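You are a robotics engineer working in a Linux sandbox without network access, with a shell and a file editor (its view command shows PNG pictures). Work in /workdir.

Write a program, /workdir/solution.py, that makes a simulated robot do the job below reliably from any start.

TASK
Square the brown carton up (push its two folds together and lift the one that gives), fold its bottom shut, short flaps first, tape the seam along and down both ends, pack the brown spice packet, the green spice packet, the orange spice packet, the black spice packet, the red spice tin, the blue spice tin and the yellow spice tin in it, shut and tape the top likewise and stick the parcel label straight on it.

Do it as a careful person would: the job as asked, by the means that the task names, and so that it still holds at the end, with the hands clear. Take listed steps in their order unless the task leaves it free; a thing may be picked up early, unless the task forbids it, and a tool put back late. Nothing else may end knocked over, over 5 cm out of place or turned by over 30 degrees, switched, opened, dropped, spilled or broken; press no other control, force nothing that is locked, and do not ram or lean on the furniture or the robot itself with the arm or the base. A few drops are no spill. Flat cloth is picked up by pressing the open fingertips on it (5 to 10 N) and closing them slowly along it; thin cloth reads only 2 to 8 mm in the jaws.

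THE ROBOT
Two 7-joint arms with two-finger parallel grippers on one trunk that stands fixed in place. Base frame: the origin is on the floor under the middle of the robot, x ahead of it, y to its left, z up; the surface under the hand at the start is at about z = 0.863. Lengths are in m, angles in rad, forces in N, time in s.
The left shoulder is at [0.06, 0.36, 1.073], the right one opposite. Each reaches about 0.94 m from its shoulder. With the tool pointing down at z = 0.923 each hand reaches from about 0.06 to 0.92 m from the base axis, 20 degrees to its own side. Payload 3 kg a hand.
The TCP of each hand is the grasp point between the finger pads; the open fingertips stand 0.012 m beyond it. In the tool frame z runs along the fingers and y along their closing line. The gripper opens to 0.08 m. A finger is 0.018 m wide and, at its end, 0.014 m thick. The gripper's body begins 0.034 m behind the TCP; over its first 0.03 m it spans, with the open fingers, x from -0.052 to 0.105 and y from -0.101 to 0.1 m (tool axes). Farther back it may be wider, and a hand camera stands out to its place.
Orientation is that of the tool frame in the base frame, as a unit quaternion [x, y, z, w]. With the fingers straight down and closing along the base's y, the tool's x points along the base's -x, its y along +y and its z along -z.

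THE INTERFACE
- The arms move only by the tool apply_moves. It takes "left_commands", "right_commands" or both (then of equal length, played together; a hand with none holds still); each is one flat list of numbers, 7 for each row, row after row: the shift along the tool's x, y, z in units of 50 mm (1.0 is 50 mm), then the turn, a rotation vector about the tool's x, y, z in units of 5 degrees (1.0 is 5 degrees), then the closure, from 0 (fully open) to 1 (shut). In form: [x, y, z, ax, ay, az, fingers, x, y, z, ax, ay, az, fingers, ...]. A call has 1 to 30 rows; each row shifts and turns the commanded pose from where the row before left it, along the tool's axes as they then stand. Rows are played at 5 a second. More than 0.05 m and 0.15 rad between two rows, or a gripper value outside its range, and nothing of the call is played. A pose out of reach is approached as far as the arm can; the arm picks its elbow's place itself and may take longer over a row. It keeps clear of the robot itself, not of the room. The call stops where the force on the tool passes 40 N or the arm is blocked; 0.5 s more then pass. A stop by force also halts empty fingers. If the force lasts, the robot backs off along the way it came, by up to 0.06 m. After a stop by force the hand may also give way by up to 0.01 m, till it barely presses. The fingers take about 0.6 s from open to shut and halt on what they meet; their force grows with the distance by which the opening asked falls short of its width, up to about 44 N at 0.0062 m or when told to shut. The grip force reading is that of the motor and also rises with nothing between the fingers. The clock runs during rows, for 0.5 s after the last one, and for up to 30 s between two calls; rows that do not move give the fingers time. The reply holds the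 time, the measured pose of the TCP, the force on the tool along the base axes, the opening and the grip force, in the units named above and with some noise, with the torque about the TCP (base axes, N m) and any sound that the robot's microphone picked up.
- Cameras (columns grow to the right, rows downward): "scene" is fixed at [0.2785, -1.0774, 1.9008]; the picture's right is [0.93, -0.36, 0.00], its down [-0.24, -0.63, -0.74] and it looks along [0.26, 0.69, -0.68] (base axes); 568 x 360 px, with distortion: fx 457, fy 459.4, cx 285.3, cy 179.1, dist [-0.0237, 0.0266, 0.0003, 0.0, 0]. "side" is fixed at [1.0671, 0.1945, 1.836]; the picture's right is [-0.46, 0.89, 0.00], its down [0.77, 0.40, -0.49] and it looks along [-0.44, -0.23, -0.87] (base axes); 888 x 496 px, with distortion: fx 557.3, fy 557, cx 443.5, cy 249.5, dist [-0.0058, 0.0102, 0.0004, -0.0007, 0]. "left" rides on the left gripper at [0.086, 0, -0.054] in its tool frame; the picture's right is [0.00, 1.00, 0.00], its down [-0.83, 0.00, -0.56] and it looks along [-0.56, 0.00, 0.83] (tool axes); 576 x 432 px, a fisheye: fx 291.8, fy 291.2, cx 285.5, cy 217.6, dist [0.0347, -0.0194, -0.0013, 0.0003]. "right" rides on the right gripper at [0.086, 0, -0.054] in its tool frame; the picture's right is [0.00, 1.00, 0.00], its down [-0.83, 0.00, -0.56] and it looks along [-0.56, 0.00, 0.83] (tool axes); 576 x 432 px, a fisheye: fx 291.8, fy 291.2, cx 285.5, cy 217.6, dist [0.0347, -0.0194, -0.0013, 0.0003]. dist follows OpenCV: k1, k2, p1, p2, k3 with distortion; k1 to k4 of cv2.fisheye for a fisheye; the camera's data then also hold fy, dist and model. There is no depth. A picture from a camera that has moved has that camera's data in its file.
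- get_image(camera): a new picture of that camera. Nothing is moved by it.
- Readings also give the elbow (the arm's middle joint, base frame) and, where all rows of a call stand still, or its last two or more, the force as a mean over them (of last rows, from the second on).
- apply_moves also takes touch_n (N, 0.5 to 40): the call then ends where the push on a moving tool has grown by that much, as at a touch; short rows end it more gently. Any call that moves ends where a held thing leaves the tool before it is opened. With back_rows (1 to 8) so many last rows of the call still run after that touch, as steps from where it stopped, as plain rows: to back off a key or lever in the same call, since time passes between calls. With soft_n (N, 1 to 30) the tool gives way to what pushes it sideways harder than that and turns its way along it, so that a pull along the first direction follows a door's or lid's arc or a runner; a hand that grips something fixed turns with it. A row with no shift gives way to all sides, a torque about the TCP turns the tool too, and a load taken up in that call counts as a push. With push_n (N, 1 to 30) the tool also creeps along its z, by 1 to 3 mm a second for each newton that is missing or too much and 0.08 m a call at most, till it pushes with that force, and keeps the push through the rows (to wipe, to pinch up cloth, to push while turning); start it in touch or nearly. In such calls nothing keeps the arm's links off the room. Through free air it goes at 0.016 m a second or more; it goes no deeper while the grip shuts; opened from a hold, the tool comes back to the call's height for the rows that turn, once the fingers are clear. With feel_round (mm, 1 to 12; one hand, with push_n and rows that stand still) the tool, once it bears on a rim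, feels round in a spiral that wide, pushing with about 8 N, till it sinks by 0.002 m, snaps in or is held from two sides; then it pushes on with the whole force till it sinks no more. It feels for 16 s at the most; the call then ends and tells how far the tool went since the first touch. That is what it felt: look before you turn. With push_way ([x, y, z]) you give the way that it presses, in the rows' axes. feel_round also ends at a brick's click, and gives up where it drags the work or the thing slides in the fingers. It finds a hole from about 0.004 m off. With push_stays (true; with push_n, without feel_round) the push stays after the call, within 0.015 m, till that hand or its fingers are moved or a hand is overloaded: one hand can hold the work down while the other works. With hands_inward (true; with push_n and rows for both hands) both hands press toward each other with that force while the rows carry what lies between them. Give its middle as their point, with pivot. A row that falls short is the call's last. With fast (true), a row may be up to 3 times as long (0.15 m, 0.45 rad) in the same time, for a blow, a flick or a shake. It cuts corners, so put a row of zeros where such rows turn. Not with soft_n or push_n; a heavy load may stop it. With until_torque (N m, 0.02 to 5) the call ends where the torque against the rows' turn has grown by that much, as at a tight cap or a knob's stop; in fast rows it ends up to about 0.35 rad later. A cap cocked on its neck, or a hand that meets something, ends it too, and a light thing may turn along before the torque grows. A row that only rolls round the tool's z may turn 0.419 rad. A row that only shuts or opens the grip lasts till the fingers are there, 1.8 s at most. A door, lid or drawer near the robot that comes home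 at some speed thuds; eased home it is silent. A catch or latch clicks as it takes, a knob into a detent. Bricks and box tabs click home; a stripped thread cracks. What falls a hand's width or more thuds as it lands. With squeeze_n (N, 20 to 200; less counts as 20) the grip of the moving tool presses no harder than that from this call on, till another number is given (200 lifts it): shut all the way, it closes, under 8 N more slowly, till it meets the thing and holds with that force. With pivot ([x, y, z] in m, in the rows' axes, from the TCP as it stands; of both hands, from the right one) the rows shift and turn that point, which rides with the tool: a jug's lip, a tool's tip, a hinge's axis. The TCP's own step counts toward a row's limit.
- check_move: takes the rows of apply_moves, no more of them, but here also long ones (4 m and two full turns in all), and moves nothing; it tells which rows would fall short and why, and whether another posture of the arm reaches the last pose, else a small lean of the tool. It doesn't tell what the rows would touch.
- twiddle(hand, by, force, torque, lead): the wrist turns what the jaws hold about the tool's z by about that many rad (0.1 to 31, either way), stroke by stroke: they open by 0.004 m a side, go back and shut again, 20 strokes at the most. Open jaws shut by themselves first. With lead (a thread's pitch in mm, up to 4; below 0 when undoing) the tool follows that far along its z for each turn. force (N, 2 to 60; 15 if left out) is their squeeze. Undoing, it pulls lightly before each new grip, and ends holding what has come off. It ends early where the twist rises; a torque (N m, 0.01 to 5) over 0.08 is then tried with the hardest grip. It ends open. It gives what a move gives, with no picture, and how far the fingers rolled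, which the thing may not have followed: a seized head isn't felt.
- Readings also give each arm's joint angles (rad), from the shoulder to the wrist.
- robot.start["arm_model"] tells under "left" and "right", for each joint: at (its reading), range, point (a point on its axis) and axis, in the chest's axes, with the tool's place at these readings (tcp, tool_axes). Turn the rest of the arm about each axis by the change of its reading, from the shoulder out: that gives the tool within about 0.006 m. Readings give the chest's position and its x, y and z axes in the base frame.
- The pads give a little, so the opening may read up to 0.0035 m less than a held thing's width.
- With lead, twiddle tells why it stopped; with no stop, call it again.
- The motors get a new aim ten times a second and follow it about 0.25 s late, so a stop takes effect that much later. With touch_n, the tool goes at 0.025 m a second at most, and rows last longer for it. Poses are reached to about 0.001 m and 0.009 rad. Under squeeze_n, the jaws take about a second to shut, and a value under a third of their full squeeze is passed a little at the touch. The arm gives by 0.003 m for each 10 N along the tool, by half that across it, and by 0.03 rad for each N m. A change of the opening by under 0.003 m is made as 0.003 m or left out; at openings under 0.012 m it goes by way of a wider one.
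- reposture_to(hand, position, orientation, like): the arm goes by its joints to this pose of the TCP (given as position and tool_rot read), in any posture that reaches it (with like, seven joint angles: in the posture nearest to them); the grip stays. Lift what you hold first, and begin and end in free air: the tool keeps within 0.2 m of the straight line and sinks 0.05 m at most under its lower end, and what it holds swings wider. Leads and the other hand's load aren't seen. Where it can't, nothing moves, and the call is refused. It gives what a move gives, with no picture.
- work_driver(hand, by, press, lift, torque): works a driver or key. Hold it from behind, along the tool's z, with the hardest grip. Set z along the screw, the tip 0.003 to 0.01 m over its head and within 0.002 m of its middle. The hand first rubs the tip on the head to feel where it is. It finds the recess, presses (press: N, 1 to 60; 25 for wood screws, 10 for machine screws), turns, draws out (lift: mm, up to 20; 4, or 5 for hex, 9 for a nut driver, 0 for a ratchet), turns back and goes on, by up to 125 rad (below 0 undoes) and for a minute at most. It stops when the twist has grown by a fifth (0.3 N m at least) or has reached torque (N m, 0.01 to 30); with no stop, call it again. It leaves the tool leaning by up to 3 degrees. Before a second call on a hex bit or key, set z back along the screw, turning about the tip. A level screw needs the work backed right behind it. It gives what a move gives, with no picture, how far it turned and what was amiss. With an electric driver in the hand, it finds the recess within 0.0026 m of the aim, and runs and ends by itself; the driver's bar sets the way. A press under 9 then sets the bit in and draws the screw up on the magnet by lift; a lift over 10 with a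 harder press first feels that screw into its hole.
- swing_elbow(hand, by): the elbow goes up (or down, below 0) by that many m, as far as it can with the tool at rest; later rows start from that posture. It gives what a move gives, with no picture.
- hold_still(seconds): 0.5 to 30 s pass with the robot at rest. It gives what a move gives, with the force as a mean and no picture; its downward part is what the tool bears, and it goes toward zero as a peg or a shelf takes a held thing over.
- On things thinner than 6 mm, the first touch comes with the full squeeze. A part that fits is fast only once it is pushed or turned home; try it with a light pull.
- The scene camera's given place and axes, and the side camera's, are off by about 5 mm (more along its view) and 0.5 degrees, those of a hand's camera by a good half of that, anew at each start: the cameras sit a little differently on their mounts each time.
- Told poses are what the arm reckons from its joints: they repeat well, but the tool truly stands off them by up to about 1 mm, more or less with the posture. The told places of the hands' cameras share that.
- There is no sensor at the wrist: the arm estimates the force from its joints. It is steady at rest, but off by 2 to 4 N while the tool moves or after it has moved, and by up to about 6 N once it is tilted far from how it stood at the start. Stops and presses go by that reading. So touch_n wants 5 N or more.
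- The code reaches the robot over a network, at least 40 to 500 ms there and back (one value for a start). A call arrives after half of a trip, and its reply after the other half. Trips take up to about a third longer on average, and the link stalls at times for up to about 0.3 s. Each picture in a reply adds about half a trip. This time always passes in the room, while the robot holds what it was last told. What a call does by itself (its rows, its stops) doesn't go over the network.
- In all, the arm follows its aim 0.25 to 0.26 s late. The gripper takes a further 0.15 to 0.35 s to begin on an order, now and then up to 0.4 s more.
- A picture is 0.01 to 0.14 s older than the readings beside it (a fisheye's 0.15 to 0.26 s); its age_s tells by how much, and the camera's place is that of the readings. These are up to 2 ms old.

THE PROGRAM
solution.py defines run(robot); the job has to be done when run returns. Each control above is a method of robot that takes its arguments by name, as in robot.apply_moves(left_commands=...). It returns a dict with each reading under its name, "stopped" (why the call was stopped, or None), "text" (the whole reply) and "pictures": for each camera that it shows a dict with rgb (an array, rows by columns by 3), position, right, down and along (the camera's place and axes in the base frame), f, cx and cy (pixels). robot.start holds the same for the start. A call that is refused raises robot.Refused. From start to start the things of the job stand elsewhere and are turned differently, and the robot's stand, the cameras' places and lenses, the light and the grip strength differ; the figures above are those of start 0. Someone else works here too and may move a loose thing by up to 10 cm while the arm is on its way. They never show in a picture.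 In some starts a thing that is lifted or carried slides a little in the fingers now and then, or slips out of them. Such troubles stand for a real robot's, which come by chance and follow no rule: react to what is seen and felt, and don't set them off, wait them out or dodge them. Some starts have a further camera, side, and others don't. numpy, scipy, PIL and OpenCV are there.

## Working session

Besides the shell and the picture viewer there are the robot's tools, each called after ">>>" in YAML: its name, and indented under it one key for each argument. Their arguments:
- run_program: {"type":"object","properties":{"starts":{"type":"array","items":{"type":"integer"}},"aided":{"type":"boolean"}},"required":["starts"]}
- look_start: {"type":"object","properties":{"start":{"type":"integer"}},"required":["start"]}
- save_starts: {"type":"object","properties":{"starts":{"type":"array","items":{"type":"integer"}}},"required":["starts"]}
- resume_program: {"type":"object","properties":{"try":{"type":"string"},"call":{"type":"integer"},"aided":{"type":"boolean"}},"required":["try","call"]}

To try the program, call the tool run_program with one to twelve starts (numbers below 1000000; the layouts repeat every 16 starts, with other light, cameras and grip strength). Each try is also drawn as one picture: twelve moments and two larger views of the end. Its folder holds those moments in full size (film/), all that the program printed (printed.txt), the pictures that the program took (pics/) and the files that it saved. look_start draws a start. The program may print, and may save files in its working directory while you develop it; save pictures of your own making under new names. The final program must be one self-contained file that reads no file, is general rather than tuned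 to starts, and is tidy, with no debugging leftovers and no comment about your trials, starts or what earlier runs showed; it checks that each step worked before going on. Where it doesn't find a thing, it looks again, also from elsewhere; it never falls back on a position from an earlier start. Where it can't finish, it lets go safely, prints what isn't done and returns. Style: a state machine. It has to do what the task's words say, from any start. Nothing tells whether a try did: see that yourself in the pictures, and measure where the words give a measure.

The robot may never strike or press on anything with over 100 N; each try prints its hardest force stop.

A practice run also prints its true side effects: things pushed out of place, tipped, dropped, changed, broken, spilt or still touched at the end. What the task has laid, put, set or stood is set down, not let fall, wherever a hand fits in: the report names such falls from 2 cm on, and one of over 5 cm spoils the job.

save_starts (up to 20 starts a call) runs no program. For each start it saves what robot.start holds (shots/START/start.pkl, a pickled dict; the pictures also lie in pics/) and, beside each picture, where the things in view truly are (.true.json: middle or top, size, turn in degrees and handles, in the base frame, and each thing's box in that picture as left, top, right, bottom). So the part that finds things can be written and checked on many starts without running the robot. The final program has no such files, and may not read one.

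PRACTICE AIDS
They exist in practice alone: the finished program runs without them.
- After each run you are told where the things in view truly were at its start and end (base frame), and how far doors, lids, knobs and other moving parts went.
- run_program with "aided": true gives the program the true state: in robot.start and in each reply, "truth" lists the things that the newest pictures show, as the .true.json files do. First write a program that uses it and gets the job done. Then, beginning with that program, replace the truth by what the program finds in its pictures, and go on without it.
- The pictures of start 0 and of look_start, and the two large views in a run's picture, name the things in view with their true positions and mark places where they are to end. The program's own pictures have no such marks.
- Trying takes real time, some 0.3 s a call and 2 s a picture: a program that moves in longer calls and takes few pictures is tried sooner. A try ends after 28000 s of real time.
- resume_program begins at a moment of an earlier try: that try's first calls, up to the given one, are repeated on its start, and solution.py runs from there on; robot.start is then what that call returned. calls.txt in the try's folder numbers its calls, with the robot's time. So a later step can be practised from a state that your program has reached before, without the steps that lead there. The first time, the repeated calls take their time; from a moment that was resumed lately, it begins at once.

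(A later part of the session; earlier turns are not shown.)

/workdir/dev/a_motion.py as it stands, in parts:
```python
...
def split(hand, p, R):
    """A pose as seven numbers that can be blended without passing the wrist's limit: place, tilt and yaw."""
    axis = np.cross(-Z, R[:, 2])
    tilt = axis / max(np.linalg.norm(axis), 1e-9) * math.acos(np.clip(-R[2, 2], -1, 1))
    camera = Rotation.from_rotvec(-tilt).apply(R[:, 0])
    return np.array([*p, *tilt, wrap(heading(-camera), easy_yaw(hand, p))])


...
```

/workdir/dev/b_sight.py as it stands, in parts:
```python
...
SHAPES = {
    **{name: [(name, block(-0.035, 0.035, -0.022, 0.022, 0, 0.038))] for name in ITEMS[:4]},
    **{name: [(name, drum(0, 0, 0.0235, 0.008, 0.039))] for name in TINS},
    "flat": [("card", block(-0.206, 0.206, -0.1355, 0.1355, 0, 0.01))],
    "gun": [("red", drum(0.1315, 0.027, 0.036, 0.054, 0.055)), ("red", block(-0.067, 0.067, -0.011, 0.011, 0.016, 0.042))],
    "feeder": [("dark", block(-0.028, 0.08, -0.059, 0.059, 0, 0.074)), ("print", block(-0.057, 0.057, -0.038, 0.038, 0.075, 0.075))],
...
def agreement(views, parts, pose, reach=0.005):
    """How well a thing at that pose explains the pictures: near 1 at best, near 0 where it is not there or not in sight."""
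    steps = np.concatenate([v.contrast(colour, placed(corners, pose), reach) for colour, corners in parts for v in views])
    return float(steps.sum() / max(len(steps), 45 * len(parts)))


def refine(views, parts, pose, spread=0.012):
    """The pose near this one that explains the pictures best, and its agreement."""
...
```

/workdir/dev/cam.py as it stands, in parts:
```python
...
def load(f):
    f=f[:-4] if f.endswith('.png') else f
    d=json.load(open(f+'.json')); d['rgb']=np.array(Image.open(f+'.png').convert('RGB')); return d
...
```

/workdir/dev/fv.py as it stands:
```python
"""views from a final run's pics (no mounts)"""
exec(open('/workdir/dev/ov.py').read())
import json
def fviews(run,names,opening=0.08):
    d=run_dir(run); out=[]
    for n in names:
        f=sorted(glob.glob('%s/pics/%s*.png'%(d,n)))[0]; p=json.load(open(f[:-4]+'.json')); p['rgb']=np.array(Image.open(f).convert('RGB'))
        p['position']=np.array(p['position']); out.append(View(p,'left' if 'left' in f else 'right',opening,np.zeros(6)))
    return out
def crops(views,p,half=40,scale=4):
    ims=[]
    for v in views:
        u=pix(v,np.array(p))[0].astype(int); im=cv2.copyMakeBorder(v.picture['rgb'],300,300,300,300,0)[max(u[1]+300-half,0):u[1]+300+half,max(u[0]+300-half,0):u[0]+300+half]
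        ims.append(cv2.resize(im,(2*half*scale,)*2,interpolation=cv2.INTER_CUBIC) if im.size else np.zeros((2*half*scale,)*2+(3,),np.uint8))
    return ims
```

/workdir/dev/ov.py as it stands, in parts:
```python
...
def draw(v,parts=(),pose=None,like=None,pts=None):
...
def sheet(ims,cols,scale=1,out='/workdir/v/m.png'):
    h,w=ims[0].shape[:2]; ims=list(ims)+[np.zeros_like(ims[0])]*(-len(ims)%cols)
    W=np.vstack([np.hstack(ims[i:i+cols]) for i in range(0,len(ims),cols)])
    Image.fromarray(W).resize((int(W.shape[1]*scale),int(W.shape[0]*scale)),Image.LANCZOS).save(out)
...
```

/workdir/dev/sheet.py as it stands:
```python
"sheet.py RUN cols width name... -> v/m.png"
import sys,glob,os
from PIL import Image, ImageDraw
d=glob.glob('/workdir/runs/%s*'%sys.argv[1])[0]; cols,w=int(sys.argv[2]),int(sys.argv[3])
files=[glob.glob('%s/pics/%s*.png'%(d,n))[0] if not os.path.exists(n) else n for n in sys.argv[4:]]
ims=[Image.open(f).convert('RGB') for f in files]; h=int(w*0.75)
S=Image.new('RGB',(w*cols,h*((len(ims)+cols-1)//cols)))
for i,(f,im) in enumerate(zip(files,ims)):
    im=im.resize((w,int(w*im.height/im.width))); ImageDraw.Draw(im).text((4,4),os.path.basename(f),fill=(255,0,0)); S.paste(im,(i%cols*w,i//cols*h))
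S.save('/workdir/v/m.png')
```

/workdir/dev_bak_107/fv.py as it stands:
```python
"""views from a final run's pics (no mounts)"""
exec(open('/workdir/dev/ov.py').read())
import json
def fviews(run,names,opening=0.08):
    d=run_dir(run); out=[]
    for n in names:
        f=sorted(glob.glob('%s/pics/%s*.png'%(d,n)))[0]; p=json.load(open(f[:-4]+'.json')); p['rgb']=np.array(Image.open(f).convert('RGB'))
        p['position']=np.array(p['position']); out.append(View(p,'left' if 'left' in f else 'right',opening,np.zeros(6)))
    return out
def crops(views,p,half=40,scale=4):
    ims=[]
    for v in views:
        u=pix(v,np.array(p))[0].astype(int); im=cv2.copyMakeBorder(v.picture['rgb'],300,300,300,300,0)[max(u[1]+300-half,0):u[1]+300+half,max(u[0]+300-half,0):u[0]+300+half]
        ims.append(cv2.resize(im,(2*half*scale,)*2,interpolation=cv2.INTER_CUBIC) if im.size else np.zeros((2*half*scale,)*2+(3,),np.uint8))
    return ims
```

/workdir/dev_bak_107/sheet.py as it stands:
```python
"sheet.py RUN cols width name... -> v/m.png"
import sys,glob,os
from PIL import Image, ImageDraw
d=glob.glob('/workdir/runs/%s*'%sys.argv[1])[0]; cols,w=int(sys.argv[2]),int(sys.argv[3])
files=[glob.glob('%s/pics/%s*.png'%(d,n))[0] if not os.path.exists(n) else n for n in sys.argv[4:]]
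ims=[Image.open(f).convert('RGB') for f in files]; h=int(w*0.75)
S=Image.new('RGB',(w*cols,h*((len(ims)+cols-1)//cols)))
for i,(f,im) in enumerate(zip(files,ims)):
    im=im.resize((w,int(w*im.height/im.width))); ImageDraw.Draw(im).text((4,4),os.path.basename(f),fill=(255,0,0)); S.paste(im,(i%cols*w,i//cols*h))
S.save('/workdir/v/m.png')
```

View /workdir/v/m.png

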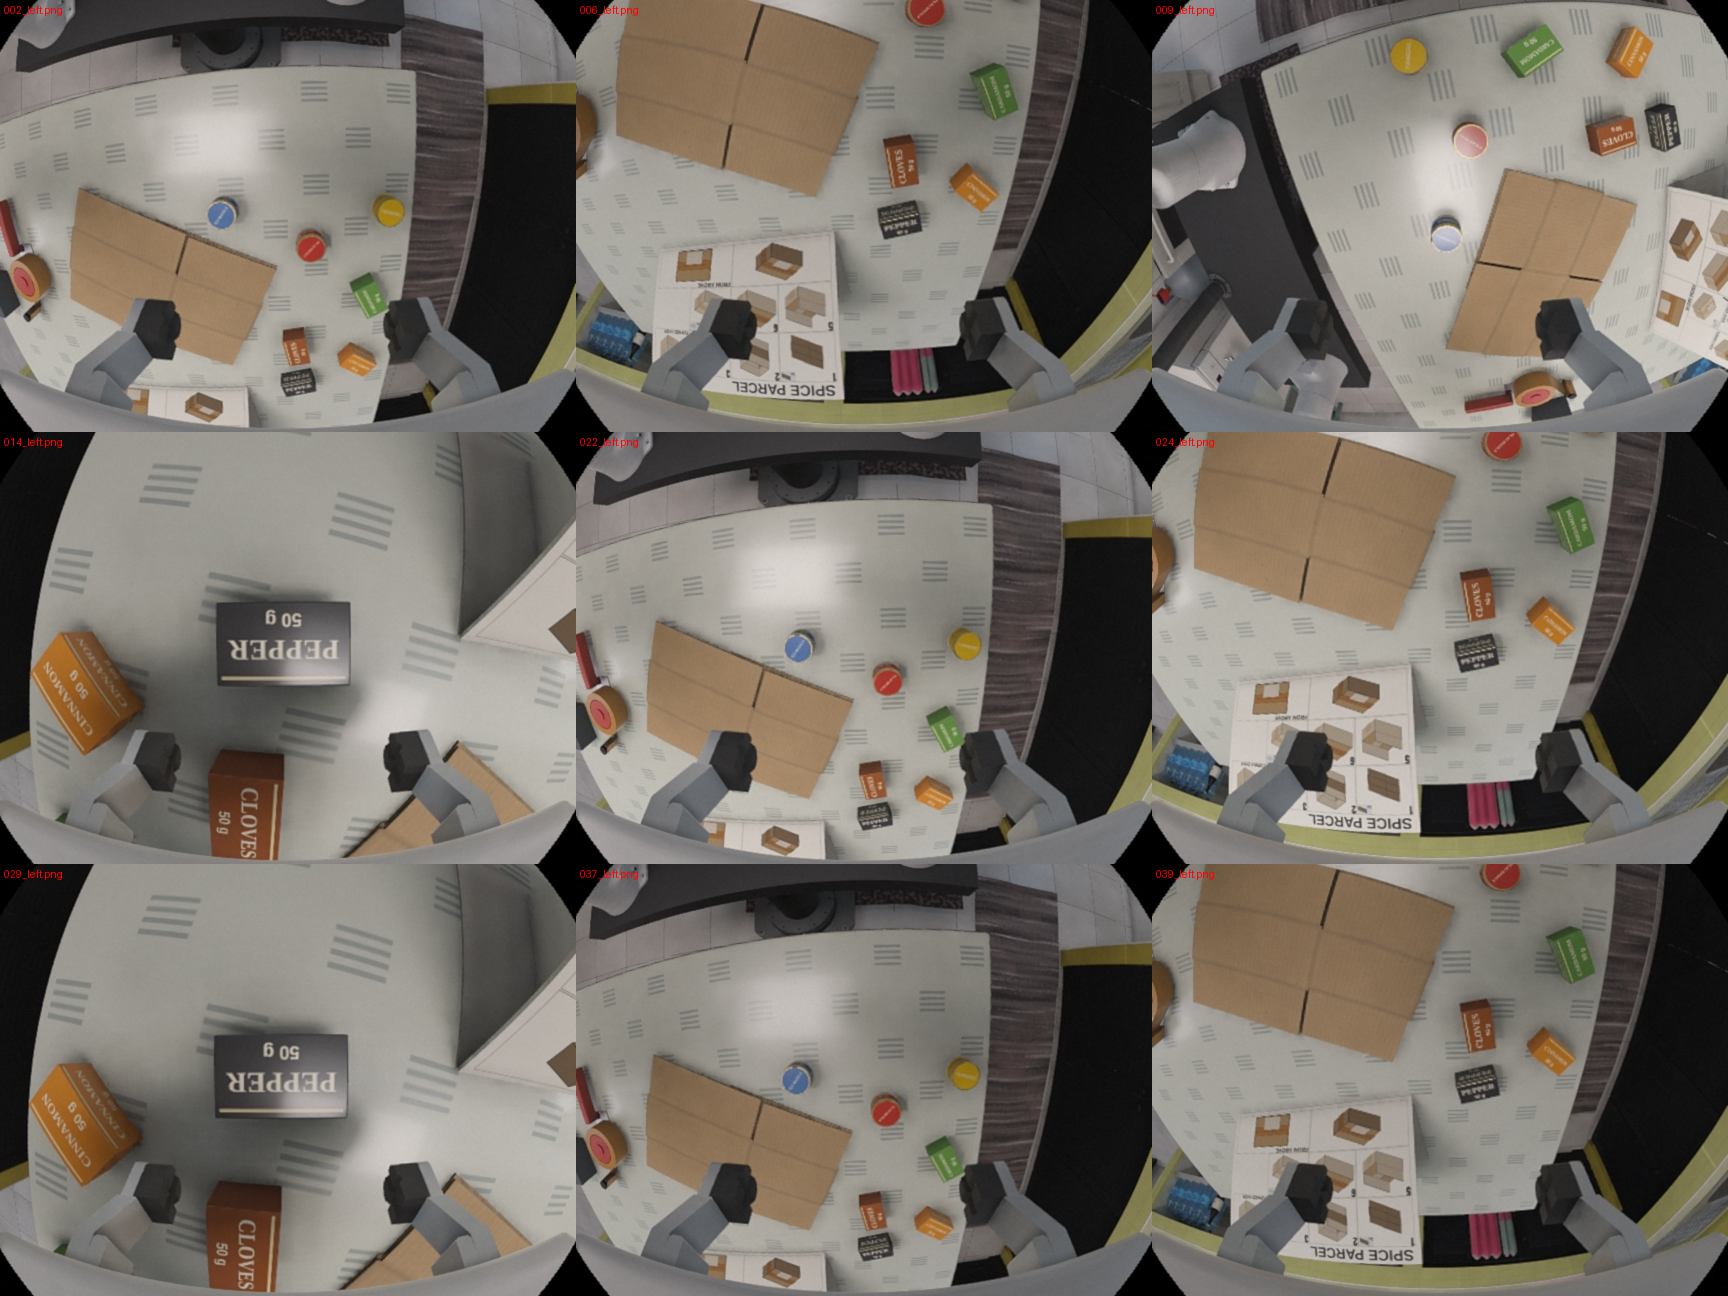

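```bash
cd /workdir; cat > /tmp/t.py <<'E'
exec(open('/workdir/dev/fv.py').read())
vs=fviews('115_start95',['014_left','029_left','044_left','063_left'],0.08)
ims=[]
for v in vs:
    pose,score=refine([v],SHAPES['black'],np.array([0.924,0.271,106.]))
    print(pose,score, agreement([v],SHAPES['black'],[0.924,0.271,106.]))
    ims+= [draw(v,SHAPES['black'],pose),draw(v,SHAPES['black'],pose,like='black')]
sheet(ims[:4],2,1)
v=vs[0]
print(np.round(v.value[165:262:8,205:365:10],2))
E
python3 /tmp/t.py
```

```text
[  0.92747707   0.27300227 105.45735307] 0.21765285730361938 0.13029202818870544
[  0.92782192   0.27330444 105.59198917] 0.20975884795188904 0.11655674129724503
[  0.92128685   0.26887454 106.73573644] 0.47530949115753174 0.3410286605358124
[  0.92129346   0.26934452 106.45694645] 0.4706425070762634 0.35250455141067505
[[0.74 0.67 0.58 0.44 0.38 0.38 0.43 0.46 0.46 0.48 0.49 0.52 0.61 0.81
  0.86 0.9 ]
 [0.59 0.46 0.28 0.3  0.31 0.32 0.32 0.35 0.36 0.39 0.41 0.42 0.43 0.42
  0.42 0.89]
 [0.68 0.51 0.29 0.3  0.3  0.31 0.5  0.45 0.67 0.72 0.46 0.47 0.47 0.47
  0.46 0.88]
 [0.58 0.43 0.29 0.31 0.31 0.33 0.56 0.67 0.62 0.91 0.52 0.54 0.53 0.53
  0.51 0.87]
 [0.66 0.51 0.31 0.31 0.33 0.35 0.36 0.41 0.45 0.51 0.59 0.6  0.61 0.6
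  0.59 0.87]
 [0.64 0.52 0.29 0.31 0.32 0.34 0.38 0.44 0.49 0.56 0.63 0.65 0.66 0.65
  0.64 0.9 ]
 [0.62 0.51 0.3  0.96 0.82 0.38 0.63 0.46 0.55 0.8  0.8  1.   0.72 1.04
  0.7  0.89]
 [0.57 0.5  0.3  0.78 0.85 0.46 0.66 0.5  0.67 0.85 0.8  1.02 1.1  1.05
  0.77 0.89]
 [0.53 0.47 0.3  0.31 0.35 0.39 0.45 0.53 0.71 0.88 0.92 0.89 0.88 0.85
  0.84 0.87]
 [0.5  0.46 0.29 0.32 0.34 0.38 0.43 0.54 0.77 0.94 1.   1.   0.99 0.96
  0.91 0.83]
 [0.49 0.45 0.74 0.76 0.77 0.79 0.81 0.85 0.97 1.05 1.08 1.09 1.08 1.07
  0.97 0.79]
 [0.49 0.47 0.31 0.31 0.31 0.33 0.36 0.38 0.48 0.55 0.56 0.57 0.5  0.48
  0.49 0.7 ]
 [0.47 0.47 0.45 0.43 0.41 0.4  0.39 0.38 0.38 0.4  0.43 0.44 0.46 0.53
  0.58 0.66]]
```

View /workdir/v/m.png

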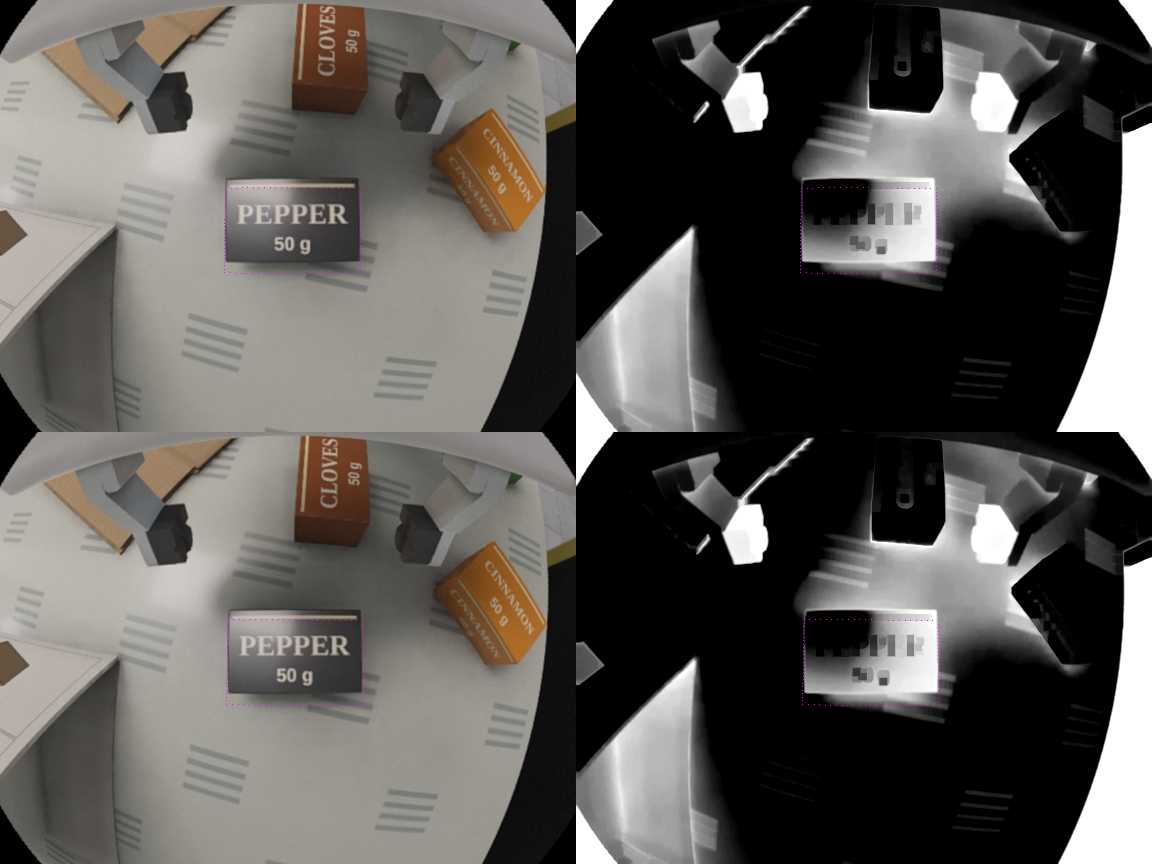

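```bash
cd /workdir; sed -n 470,1000p dev/d_job.py | head -c 29000
```

```text
                     for h, k in SIDE.items()})
        self.box = Box(STAND_AT, CREASE["bottom"])
        self.find_box(0)
        return "place"

    def place(self):
        """Brings the open carton to where the next work is done."""
        packing = self.side == "top" and len(self.packed) < len(ITEMS)
        if self.attempt or self.packed:
            self.find_box(0)
        self.carry(PACK_AT if packing else SHUT_AT)
        return "pack" if packing else "fold"

    def carry(self, goal):
        """Carries the open carton there by its short flaps."""
        arms, box = self.arms, self.box
        p, R = box.pinch(1, 0.035)
        arms.travel(left=[(p + 0.04 * box.d, R, 0.07), (p,)], right=[(*box.pinch(-1, 0.035), 0.07), ()])
        arms.trim(*HANDS)
        if self.both(lambda k: [box.pinch(k, -0.015)], touch_n=8):
            raise Trouble("a finger came down on a flap")
        arms.shut(*HANDS)
        ways = [Box(pose, box.height) for pose in np.linspace(box.pose, goal, 8)]
        self.both(lambda k: [way.pinch(k, -0.007) for way in ways] + [ways[-1].pinch(k, -0.0155)], speed=0.08, spin=0.5)
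        self.both(lambda k: [(None, None, 0.06)] * 3 + [(*ways[-1].pinch(k, 0.035), 0.08)])
        self.box = ways[-1]
        self.find_box(0)
        if not self.box.stands_at(goal, 1):
            raise Trouble("the carton did not stay where it was put")

    # ------------------------------------------------------------ shutting and taping

    def fold(self):
        """Folds the short flaps in, then holds them down with one hand while the first long flap goes over them."""
        arms = self.arms
        if self.attempt:
            self.find_box(0, 20, 35, 50)
        box = self.box

        def short(inside, up):
            return {h: box.short_flap(k, inside, up) for h, k in SIDE.items()}

        def between(up):
            return box.at(0, 0.045, up + 0.012), tool(-Z, box.s)

        def pushing(hand, angle):
            """The fingertips begin on the flap's edge, so that they press the carton down rather than over."""
            r, lap = np.interp(angle, [0, 35, 60, 90], [0.082, 0.082, 0.07, 0.052]), np.interp(angle, [35, 60], [0.009, 0])
            off = 0.002 + 0.018 * max(0, sind(angle - 60))
            return box.long_flap(SIDE[hand], r * sind(angle) - off * cosd(angle) + lap * cosd(30),
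                                 r * cosd(angle) + off * sind(angle) + lap * sind(30))

        def swing(hand):
            arms.move(**{hand: [pushing(hand, 1)]}, speed=0.03)
            arms.sweep(lambda angle: {hand: pushing(hand, angle)}, [1, 35, 60, 93], speed=0.04)

        arms.travel(**{h: [step] for h, step in short(-0.02, 0.1).items()})
        arms.trim(*HANDS)
        arms.sweep(short, [(-0.02, 0.1), (-0.02, 0.05), (0.024, 0.05), (0.024, -0.014)], speed=0.06)
        arms.wait(4)
        arms.sweep(short, [(0.024, -0.014), (0.024, 0.04), (0.01, 0.11)], speed=0.08)
        arms.move(**{h: [(arms.aim[h][0] + 0.07 * k * box.s,)] for h, k in SIDE.items()})
        arms.move(left=[between(0.11), between(0.05)], right=[box.long_flap(-1, -0.03, 0.12), box.long_flap(-1, 0.006, 0.1)])
        arms.move(left=[between(-0.012)], speed=0.05)
        swing("right")
        arms.move(left=[between(0.1), box.long_flap(1, 0.006, 0.115), box.long_flap(1, 0.006, 0.1)])
        swing("left")
        arms.wait(2)
        self.both(lambda k: [box.long_flap(k, inside, up) for inside, up in ((0.04, 0.035), (-0.02, 0.07), (-0.05, 0.12))], speed=0.08)
        if self.find_box(0, 20, 35, 50) < 30:
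            raise Trouble("the flaps did not stay folded")
        self.done.add(f"fold the {self.side} shut")
        return "tape"

    def tape(self):
        """Tapes the seam with the gun, puts the gun back and looks whether the tape is whole."""
        if self.attempt:
            self.find_box(50, 90)
        self.bring_gun(self.room.gun_stand(self.gun_home), self.room.can_take_gun)
        if not self.box.stands_at(SHUT_AT):
            self.push_back()
        if not (self.attempt and self.taped()):
            self.hold_flaps()
            self.take_gun()
            self.lay_tape()
            self.return_gun()
            if not self.taped():
                raise Trouble("the tape has gaps")
        self.done.add(f"tape the {self.side}")
        return "flip" if self.side == "bottom" else "label"

    def push_back(self):
        """Slides the shut carton back to its working place by two opposite corners."""
        self.find_box(50, 90)
        arms, start = self.arms, self.box
        end = 1 if start.pose[2] < SHUT_AT[2] else -1

        def holding(t, gap, up):
            box = Box(start.pose + t * (SHUT_AT - start.pose), start.height)
            return {h: box.corner(k, k * end, gap, up) for h, k in SIDE.items()}

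        arms.travel(**{h: [step] for h, step in holding(0, 0.01, 0.1).items()})
        arms.trim(*HANDS)
        if arms.sweep(holding, [(0, 0.01, 0.1), (0, 0.01, 0.005), (0, 0.01, -0.018)], touch_n=15):
            raise Trouble("a finger came down on the carton")
        arms.sweep(holding, [(0, 0.01, -0.018), (0, 0.001, -0.018), (1, 0.001, -0.018), (1, 0.01, -0.018), (1, 0.01, 0.1)],
                   speed=0.05, spin=0.3)
        self.box = Box(SHUT_AT, start.height)
        self.find_box(50, 90)
        if not self.box.stands_at(SHUT_AT):
            raise Trouble("the carton is not at its working place")

    def taped(self):
        return self.find_box(50, 90, first=self.box.ends()) == 90 and min(self.box.tape_seen(*self.views[:2])) > 0.06

    def gun_grasp(self, back=0.0):
        pose = self.room.at["gun"]
        return placed(GUN_GRIP - back * X, pose), turn(Z, pose[2]) @ GUN_TOOL

    def bring_gun(self, goal, fits=lambda pose: True):
        """Sees to it that the tape gun lies near that pose, the right way up."""
        room = self.room
        for _ in range(10):
            self.find_again("right", ["gun"])
            pose, form = room.at["gun"], room.form["gun"]
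            wanted = goal if form == "gun" else room.righting_place()
            there = math.dist(pose[:2], wanted[:2]) < 0.025 and abs(wrap(pose[2] - wanted[2])) < 12
            if form in HUB_SIDE and (steps := room.gun_tipping(pose)):
                self.tip_gun(steps)
            elif form == "gun upside down" and there:
                self.turn_gun_over()
            elif form == "gun" and there and fits(pose):
                return
            elif steps := room.gun_slide(wanted):
                self.slide_gun(steps)
            else:
                self.find(self.views, ["leaflet"])
                self.drag("right", "gun", room.gun_dragging())
        raise Trouble("can't get the tape gun to its place")

    def grip_gun(self, p, R, opening, newtons):
        arms = self.arms
        arms.travel(right=[(*above("right", p, R, 0.3), opening), (p + 0.1 * Z,), (p + 0.04 * Z,)])
        arms.trim("right")
        if arms.move(right=[(p,)], touch_n=8):
            raise Trouble("the hand met something on its way to the tape gun")
        arms.shut("right", newtons=newtons)
        arms.check_grip("right", 0.015)

    def slide_gun(self, steps):
        """Shifts the gun by the top of its handle, with the hand's body high enough to pass over the label's feeder."""
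        self.grip_gun(*steps[0], 0.05, 200)
        self.arms.move(right=steps, speed=0.04, spin=0.3)
        self.arms.move(right=[(None, None, 0.05)] * 3 + [(steps[-1][0] + 0.2 * Z,)])

    def tip_gun(self, steps):
        """Leans the gun past its balance, and draws the open fingers out from under it."""
        arms, (p, R) = self.arms, steps[-1]
        self.grip_gun(*steps[0], 0.08, 20)
        arms.move(right=steps[:-1], speed=0.04, spin=0.3)
        arms.move(right=[(None, None, 0.08)] * 3 + [(p,)], speed=0.03)
        arms.move(right=[(reachable("right", p + 0.2 * Z, R),)])

    def turn_gun_over(self):
        """Lets the gun hang from the end of its handle, and lays it down to the other side."""
        arms, pose = self.arms, self.room.at["gun"]
        p, (x, y, _) = placed((-0.047, 0, 0.022), pose), gun_in_the_open(0)

        def hanging(ahead, height, pitch):
            return {"right": (np.array([x - 0.047 + ahead, y, TABLE + height]), down(0, pitch))}

        self.grip_gun(p, down(pose[2] + 180), 0.05, 20)
        arms.move(right=[(p + 0.31 * Z,)], speed=0.08)
        arms.travel(right=[hanging(0.3, 0.33, 0)["right"]], speed=0.12, spin=0.5)
        arms.sweep(hanging, [(0.3, 0.33, 0), (0.28, 0.32, 40), (0.21, 0.28, 40), (0.13, 0.23, 30), (0.05, 0.14, 15),
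                             (0.01, 0.06, 0), (0, 0.031, 0)], speed=0.06, spin=0.4)
        arms.move(right=[(None, None, 0.05)] * 3 + [hanging(0, 0.25, 0)["right"]])

    def hold_flaps(self):
        arms, box = self.arms, self.box
        arms.travel(left=[box.astride(0.1, 0.075)])
        arms.move(left=[box.astride(*key) for key in ((0.05, 0.075), (0.035, 0.055), (0.02, 0.04), (-0.002, 0.04))], speed=0.05)
        arms.press_down("left", 14)

    def take_gun(self):
        """Grips the handle with one finger up against the roll, which braces the gun in the jaws."""
        arms, (p, R) = self.arms, self.gun_grasp(0.015)
        arms.travel(right=[(p + 0.3 * Z, R, 0.05), (p + 0.15 * Z,)])
        self.room.at["gun"] = self.confirm("right", "gun", 0.02)
        p, R = self.gun_grasp(0.015)
        arms.move(right=[(p + 0.06 * Z, R)])
        arms.trim("right")
        self.confirm("right", "gun", 0.008)
        if arms.move(right=[(p,)], touch_n=8):
            raise Trouble("the hand met something on its way to the tape gun")
        p, R = self.gun_grasp(-0.005)
        arms.move(right=[(None, None, 0.028)] * 3 + [(p,), (), ()], speed=0.02)
        arms.shut("right")
        if not 0.018 < arms.opening("right") < 0.025:
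            raise Trouble("the tape gun is not in the fingers")
        arms.loaded, self.put_back = ("right",), self.return_gun
        self.lifted.add("gun")
        arms.move(right=[(p + 0.03 * Z,), (p + 0.1 * Z,)], speed=0.1)

    def lay_tape(self):
        """Up one end, along the seam and down the other end, while the left hand holds the flaps."""
        arms, box = self.arms, self.box

        def roll(keys, **options):
            arms.sweep(lambda along, up, lean: {"right": box.roller(along, up, lean)}, keys, **options)

        arms.travel(right=[(GATE,), box.roller(-0.155, 0.11 - box.height, 10, -0.18),
                           box.roller(-0.155, -0.05, -5), box.roller(-0.15, -0.06, -5)])
        arms.trim("right")
        arms.heard, grip = "", arms.last["right_grip_force"]  # In a weak grip the gun yields, so it is pressed on deeper.
        for n, wall in enumerate(np.interp(grip, [22, 34], [-0.12, -0.126]) + np.array([0, 0.004, 0.008])):
            dabs = [(along, up, -5) for up in np.linspace(-0.058, -0.006, 6) for along in (-0.128, wall, wall)]
            roll([(-0.15, 0.005, -5)] * (n > 0) + [(-0.15, -0.06, -5), *dabs, (-0.127, 0.008, -5)], speed=0.05)
            if "rip" in arms.heard:
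                break
        up = 0.018
        roll([(-0.127, 0.008, -5), (-0.127, up, 0)] + [(-0.113, up, 22)] * 4)
        free, push = arms.force("right")[2], 0
        while push < 6.5:
            up -= min(8 - push, 6) * 0.00022
            if up < 0.003:
                raise Trouble("the roller does not bear on the carton")
            roll([(-0.113, up, 22)] * 3)
            push = arms.force("right")[2] - free
        roll([(-0.113, up, 22), (-0.045, up, 22)], speed=0.05)
        arms.move(left=[box.astride(0.02, 0.04), *(box.long_flap(1, 0.04, *key) for key in ((0.035, 0.07), (0.02, 0.03), (0.006, 0.03)))],
                  speed=0.1)
        arms.raise_elbow("left")
        arms.press_down("left", 18)
        roll([(-0.045, up, 22), (-0.045, up - 0.002, 40), (-0.045, up - 0.006, 56)])
        roll([(-0.045, up - 0.006, 56), (0.112, up - 0.006, 56)], speed=0.05)
        roll([(0.112, up - 0.006, 56), (0.122, up - 0.002, 56), (0.13, 0.014, 56), (0.142, 0.01, 56), (0.143, -0.008, 56)], speed=0.04)
        arms.heard, wall = "", np.interp(grip, [21, 28, 34], [0.123, 0.127, 0.1285])
        roll([(0.143, -0.008, 56), (wall, -0.006, 56), (wall, -0.006, 56), (wall, -0.06, 56)], speed=0.04)
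        for deeper in wall - np.array([0.005, 0.009]):
            if "rip" not in arms.heard:
                dabs = [(along, up, 56) for up in np.linspace(-0.006, -0.06, 6) for along in (0.135, deeper, deeper)]
                roll([(wall, -0.06, 56), (0.143, -0.06, 56), (0.143, -0.008, 56), *dabs, (wall, -0.06, 56)], speed=0.05)
        roll([(wall, -0.06, 56), (0.15, -0.06, 56), (0.16, 0.06, 56)], speed=0.1)
        arms.move(left=[box.long_flap(1, 0.04, 0.03, 0.03), box.long_flap(1, -0.08, 0.11, 0.03)])
        arms.travel(right=[box.roller(0.15, 0.08, 70), box.gun_aside(0.08, 0.22 + box.height / 3), box.gun_aside(0.06, 0.165)])

    def return_gun(self):
        arms, (p, R) = self.arms, self.gun_grasp()
        arms.check_grip("right", 0.015)
        start = arms.aim["right"][0]
        if start[1] > -0.2:
            arms.move(right=[(start + 0.08 * Z,)], speed=0.08)
            arms.unwind("right")
            arms.travel(right=[self.box.gun_aside(0.05, 0.35)])
        arms.travel(right=[(GATE, R), (p + 0.1 * Z,), (p + 0.06 * Z,)])
        arms.trim("right")
        arms.move(right=[(p + 0.001 * Z,)], touch_n=12)
        arms.loaded = ()
        arms.move(right=[(None, None, 0.04)] * 3 + [self.gun_grasp(0.012), (p + 0.1 * Z,), (p + 0.3 * Z,)])

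    def flip(self):
        """Turns the carton over between the fingertips, which hold it only while they stand nearly square on its walls."""
        if self.attempt:
            self.find_box(90 if self.side == "bottom" else 0)
        if self.side == "top":
            return "place"
        arms, start = self.arms, self.box

        def holding(gap, height, roll, tilt):
            box = Box(start.pose - 0.015 * start.s * roll / 180, start.height)
            return {h: box.flank(k, gap, height, roll, tilt) for h, k in SIDE.items()}

        arms.travel(**{h: [step] for h, step in holding(0.07, 0.27, 0, 90).items()})
        arms.sweep(holding, [(0.07, 0.27, 0, 90), (0.05, 0.18, 0, 35), (0.015, 0.137, 0, 14)])
        arms.trim(*HANDS)
        arms.sweep(holding, [(0.015, 0.137, 0, 14), (0.005, 0.127, 0, 14), (-0.004, 0.127, 0, 14)], speed=0.03)
        if (arms.force("left") - arms.force("right")) @ start.s < 8:
            raise Trouble("the hands do not bear on the carton")
        arms.loaded, self.put_back = HANDS, arms.lower
        arms.sweep(holding, [(-0.004, 0.127, 0, 14), (-0.004, 0.19, 0, 0)], speed=0.06, spin=0.4)
        arms.sweep(holding, [(-0.004, 0.19, 0, 0), (-0.004, 0.19, 180, 0)], spin=0.5)
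        self.side = "top"
        arms.sweep(holding, [(-0.004, 0.19, 180, 0), (-0.004, 0.1, 180, -14), (-0.004, 0.078, 180, -14)], speed=0.06, spin=0.4)
        arms.sweep(holding, [(-0.004, 0.078, 180, -14), (-0.004, 0.063, 180, -14)], speed=0.02)
        arms.loaded = ()
        arms.sweep(holding, [(-0.004, 0.063, 180, -14), (0.008, 0.066, 180, -14), (0.03, 0.11, 180, -22),
                             (0.07, 0.2, 180, -30), (0.09, 0.28, 160, -70)], speed=0.1)
        self.find_box(0)
        return "place"

    # ------------------------------------------------------------ packing

    def pack(self):
        """Brings the next item into the middle of a lane: packets into the left one, tins into the right one.

        It travels low and comes in over the left wall, so that it stays on the table if it slips."""
        if len(self.packed) == len(ITEMS):
            return "place"
        arms, room, name = self.arms, self.room, ITEMS[len(self.packed)]
        lane = -1 if name in TINS else 1
        stray = self.fallen_in(name, lane) if self.attempt and name in self.lifted else None
        if self.attempt:
            self.find_box(0)
        if stray is not None:
            along, across = (placed((0, 0, 0), stray) - self.box.at(0, 0, 0)) @ np.column_stack([self.box.d, self.box.s])
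            lane, along = -lane if lane * across < -0.012 else lane, np.clip(along, -0.016, 0.016)
            return self.stow(name, lane, along, *self.regrip(lane, along))
        if self.attempt or not self.packed:
            self.find_again("left", ITEMS[len(self.packed):])
        in_place = self.box.stands_at(PACK_AT, 2.5)
        if room.astray() or not room.grasp(name, room.at[name], True, open=self.box.pose if in_place else PACK_AT):
            self.park(name)
            return "pack"
        if not in_place:
            return "place"
        self.pick(name, True)
        self.track_box()
        box, (p, R) = self.box, arms.aim["left"]
        gate = box.at(0, 0.22, p[2] - TABLE - box.height), box.inside(lane, 0, 0)[1]
        low_way = [(p, R), (p + max((gate[0] - p) @ box.s, 0) * box.s, R), gate]
        arms.travel(left=[*(low_way if room.is_free(name, low_way) else [above("left", p, R, 0.25)]), above("left", *gate, 0.25)])
        for lane in (lane, -lane):
            along = -0.016 if lane > 0 and not self.slots[lane] else 0
            arms.travel(left=[self.box.inside(lane, along, 0.25)])
            height = self.reach_in(lane, along)
            arms.check_grip("left", 0.03)
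            if height < 0.085:
                return self.stow(name, lane, along, height, height < 0.056)
            arms.move(left=[self.box.inside(lane, along, 0.25)])
        raise Trouble(f"there is no room in the carton for the {name} item")

    def track_box(self):
        """Measures the open carton anew with the right hand's camera, which watches it during the packing."""
        pose, score = refine([self.view("right")], standing(CREASE["top"], 0), self.box.pose, 0.025)
        if score < 1.5 * SEEN:
            raise Trouble("the carton is not where it was")
        self.box, self.room.at["open"] = Box(pose, CREASE["top"]), pose

    def fallen_in(self, name, lane):
        """The pose of an item that has gone from the table and shows in the carton."""
        box = self.box
        if not self.find(self.look(LOOKOUTS[0]) + self.look(LOOKOUTS[1]), [name], 1.5 * SEEN):
            return None
        views = [view for along in (0.07, -0.07) for view in self.look({"left": (box.at(along, 0.045, 0.23), box.pose[2] + 90, 0)})]
        for view in views:
            view.learn("not card", placed(lattice(-0.06, 0.06, -0.08, 0.08, 0.008, 0.008, 0.01), box.pose)[None])
        along, across = (AREA - box.at(0, 0, 0)) @ box.d, (AREA - box.at(0, 0, 0)) @ box.s
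        inside = (abs(along) < 0.1) & (abs(across) < 0.07)
        empty = [end * along < inner - 0.025 for end, inner in SLOTS[lane] if (end, inner) not in self.slots[lane]]
        empty = np.all([inside, abs(along) < 0.04, lane * across > -0.01, *empty], axis=0)
        ways = [(form, [(colour, corners + layer * Z)], inside) for form, [(colour, corners)] in forms(name).items()
                for layer in (0.006, 0.045) if form not in RAISED]
        pose, score, _ = likeliest(views, name, [(name, [("not card", SHAPES[name][0][1] + 0.006 * Z)], empty), *ways])
        return pose if score > 1.3 * SEEN else None

    def reach_in(self, lane, along):
        """Lowers the left hand into the carton, and returns the height that it gets down to."""
        self.arms.raise_elbow("left")
        self.arms.trim("left")
        self.arms.move(left=[self.box.inside(lane, along, 0.17)])
        self.arms.move(left=[self.box.inside(lane, along, 0.041)], touch_n=8)
        return self.arms.aim["left"][0][2] - TABLE

    def regrip(self, lane, along):
        """Takes up a loose item in the carton, ready to set it down. Returns the hand's height, and whether that is at the floor."""
        arms = self.arms
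        arms.travel(left=[(*self.box.inside(lane, along, 0.25), 0.08)])
        if (height := self.reach_in(lane, along)) > 0.045:
            arms.move(left=[self.box.inside(lane, along, height + 0.004)], speed=0.03)
        arms.shut("left", newtons=20)
        arms.move(left=[self.box.inside(lane, along, height + up) for up in (0.04, 0.04, 0.007)], speed=0.04)
        return height + 0.007, height < 0.045 and 0.03 < arms.opening("left") < 0.055

    def stow(self, name, lane, along, height, on_floor, retries=2):
        """Sets the item down. One that is to go to an end must lie on the short flap there, or it catches on its edge."""
        arms, box = self.arms, self.box
        end, inner = self.slots[lane][0] if on_floor and self.slots[lane] else (0, 0)
        p, R = box.inside(lane, {1: 0.028, 0: along, -1: -0.022}[end], height)
        arms.move(left=[(p, R)], speed=0.04, spin=0.3)
        arms.loaded = ()
        self.packed.add(name)
        self.done.add(f"pack the {name} item")
        self.room.at.pop(name, None)
        arms.move(left=[(None, None, min(arms.opening("left") + 0.011, 0.08))] * 4 + [(p - 0.03 * R[:, 2],)], speed=0.05)
        pushed = end and self.push(lane, end, inner)
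        arms.move(left=[(*box.inside(lane, 0, height + 0.04), 0.04), box.inside(lane, 0, 0.25)], speed=0.1)
        if end:
            self.track_box()
            if pushed and end * (self.box.at(0, 0, 0) - box.at(0, 0, 0)) @ box.d < 0.016:
                self.slots[lane].pop(0)
            elif retries:
                return self.stow(name, lane, 0.01 * end, *self.regrip(lane, 0.01 * end), retries - 1)
        return "pack"

    def push(self, lane, end, inner):
        """Pushes an item to an end with the back of a finger, bit by bit in case the finger rides up on it."""
        arms, box, behind = self.arms, self.box, {1: -0.016, -1: 0.028}[end]
        arms.move(left=[(None, None, 0.0)] * 2 + [box.inside(lane, behind, 0.07)], speed=0.06, spin=0.4)
        if arms.move(left=[box.inside(lane, behind, 0.043)], touch_n=8):
            return False
        free = arms.force("left")[2]
        for reach in np.arange(inner - 0.014, end * behind + 0.008, -0.008)[::-1]:
            along = min(reach, 0.016)
            arms.move(left=[(*box.inside(lane, end * along, 0.041), 2 * (reach - along))] * 2, speed=0.04, spin=0.4)
            if arms.force("left")[2] - free > 6:
                return False
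        return True

    # ------------------------------------------------------------ the label

    def label(self):
        """Peels the label off by its overhanging end, and lays it lengthwise on the top, far end first."""
        arms, room = self.arms, self.room
        if self.attempt:
            self.find_box(90)
            self.find_again("right", ["feeder"])
        p, R = camera_pose(placed((-0.18, 0, 0.33), room.at["feeder"]), room.at["feeder"][2], 32)
        arms.travel(left=[camera_pose(*BESIDE["left"])], right=[(reachable("right", p, R), R, 0.08)])
        box, feeder = self.box, self.confirm("right", "feeder", 0.02)
        way = turn(Z, feeder[2]) @ X

        def peeling(ahead, up, pitch, opening):
            return *pinching(placed((ahead - 0.044, 0, 0.075 + up), feeder), way, pitch), opening

        arms.travel(right=[peeling(-0.02, 0.2, 55, 0.04), peeling(-0.02, 0.04, 55, 0.04)])
        arms.trim("right")
        arms.move(right=[peeling(-0.02, 0, 52, 0.04), peeling(0, 0, 49, 0.04), (), ()], speed=0.04, spin=0.3)
        arms.move(right=[peeling(0, 0, 49, 0.02)] * 3 + [peeling(0.002, 0.01, 49, 0.02), peeling(0.006, 0.02, 49, 0.02)], speed=0.03)
        arms.shut("right")
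        with contextlib.suppress(Slipped):  # The label is too thin for the jaws to tell.
            arms.move(right=[peeling(0.006, 0.12, 49, 0)], speed=0.04)
        arms.move(right=[peeling(0, 0.2, 49, 0)], speed=0.04)
        view = self.view("right")
        if np.nanmean(view.sample(view.likeness("dark"), placed(lattice(0, 0.05, -0.03, 0.03, 0.075, 0.075, 0.01), feeder)[None])) < 0.5:
            raise Trouble("the label has stayed on its feeder")
        far, way = box.at(-0.052, -0.04, 0.002), -box.d

        def laying(back, up, pitch):
            return {"right": pinching(far - back * way + up * Z, way, pitch)}

        arms.travel(right=[laying(0.059, 0.15, 45)["right"]], speed=0.15)
        arms.trim("right")
        arms.sweep(laying, [(0.059, 0.15, 45), (0.059, 0.083, 45), (0.078, 0.06, 45), (0.087, 0.042, 45),
                            (0.0915, 0.028, 48), (0.092, 0.024, 50)], speed=0.03)
        arms.move(right=[(None, None, 0.014)] * 4)
        arms.sweep(laying, [(0.092, 0.024, 50), (0.12, 0.03, 50), (0.13, 0.08, 60)], speed=0.03)
        self.find_label()
        return "smooth"

    def find_label(self):
        self.find_box(90)
        pose, score = refine(self.views, SHAPES["label"], np.array([*self.box.at(0.005, -0.04, 0)[:2], self.box.pose[2]]), 0.02)
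        if score < 2 * SEEN:
            raise Trouble("the label is not on the carton")
        return pose

    def smooth(self):
        """Presses the label down from end to end, and sees that it lies straight."""
        arms, box = self.arms, self.box
        arms.travel(right=[(box.at(-0.04, -0.04, 0.1), tool(-Z, box.d), 0.03)])
        for along in (-0.04, -0.01, 0.02, 0.05):
            arms.move(right=[(arms.aim["right"][0] + 0.012 * Z,), (box.at(along, -0.04, 0.028),)])
            if not arms.move(right=[(box.at(along, -0.04, 0.002),)], speed=0.012, touch_n=9):
                raise Trouble("the hand did not meet the carton")
        arms.move(right=[(arms.aim["right"][0] + 0.15 * Z,)])
        if abs(self.find_label()[2] - self.box.pose[2]) < 8:
            self.done.add("stick the label on straight")
        return "tidy"

    def tidy(self):
        """Slides the tape gun back to its own place, if it had to be shifted."""
        self.bring_gun(self.gun_home)
        self.done.add("see that the tape gun is in its place")
        return "done"


def run(robot):
    Job(robot).run()
```

```bash
cd /workdir; cat > dev/beside.py <<'E'
"beside.py RUN: lists the pictures with camera positions"
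import sys,glob,json
d=glob.glob('/workdir/runs/%s*'%sys.argv[1])[0]
for f in sorted(glob.glob(d+'/pics/*.json')):
    if 'true' in f: continue
    p=json.load(open(f))['position']
    if abs(p[0]-0.53)<0.02 and abs(abs(p[1])-0.31)<0.02 and abs(p[2]-1.33)<0.02: print(f.split('/')[-1][:-5],end=' ')
print()
E
python3 dev/beside.py 115_start99; python3 dev/beside.py 115_start96; cat runs/115_start96/printed.txt; cat runs/115_start99/printed.txt; ls runs/115_start96/pics/*.png | tail -40 | xargs -n1 basename | tr '\n' ' '
```

```text
069_left 070_right 083_left 084_right 086_left 087_right 096_left 097_right 099_left 100_right 116_left 117_right 119_left 120_right 133_left 134_right 144_left 145_right 165_left 166_right 224_left 225_right 235_left 236_right 249_right 271_right 283_right 305_right 315_right 330_right 339_right 358_right 379_right 400_left 401_right 413_right 432_right 442_right 452_left 453_right 462_left 463_right 481_left 482_right 541_left 542_right 555_left 556_right 
042_left 043_right 052_left 053_right 055_left 056_right 074_left 075_right 077_left 078_right 091_left 092_right 102_left 103_right 124_left 125_right 199_left 200_right 210_left 211_right 238_left 239_right 253_right 276_right 287_right 308_right 330_left 331_right 346_right 362_right 372_right 391_right 412_right 422_right 442_right 452_right 463_left 464_right 473_left 474_right 492_left 493_right 541_left 542_right 568_left 569_right 582_left 583_right 
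pack: the held thing has slipped out
pack: the held thing has slipped out
tape: the tape has gaps
clear: not where it was: green
pack: the held thing has slipped out
372_right.png 385_left.png 388_left.png 391_right.png 412_right.png 416_left.png 419_left.png 422_right.png 442_right.png 446_left.png 449_left.png 452_right.png 463_left.png 464_right.png 473_left.png 474_right.png 492_left.png 493_right.png 496_right.png 498_right.png 504_right.png 507_right.png 534_left.png 535_right.png 541_left.png 542_right.png 544_right.png 547_right.png 550_left.png 551_right.png 553_right.png 561_right.png 568_left.png 569_right.png 582_left.png 583_right.png 585_right.png 587_right.png 595_right.png 597_right.png 
```

```bash
cd /workdir; python3 dev/sheet.py 115_start99 2 640 452_left 453_right 462_left 463_right; cp v/m.png v/a.png; python3 dev/sheet.py 115_start96 3 576 492_left 534_left 535_right 541_left 542_right 550_left 551_right 582_left 583_right; cp v/m.png v/b.png
```

```text
(no output)
```

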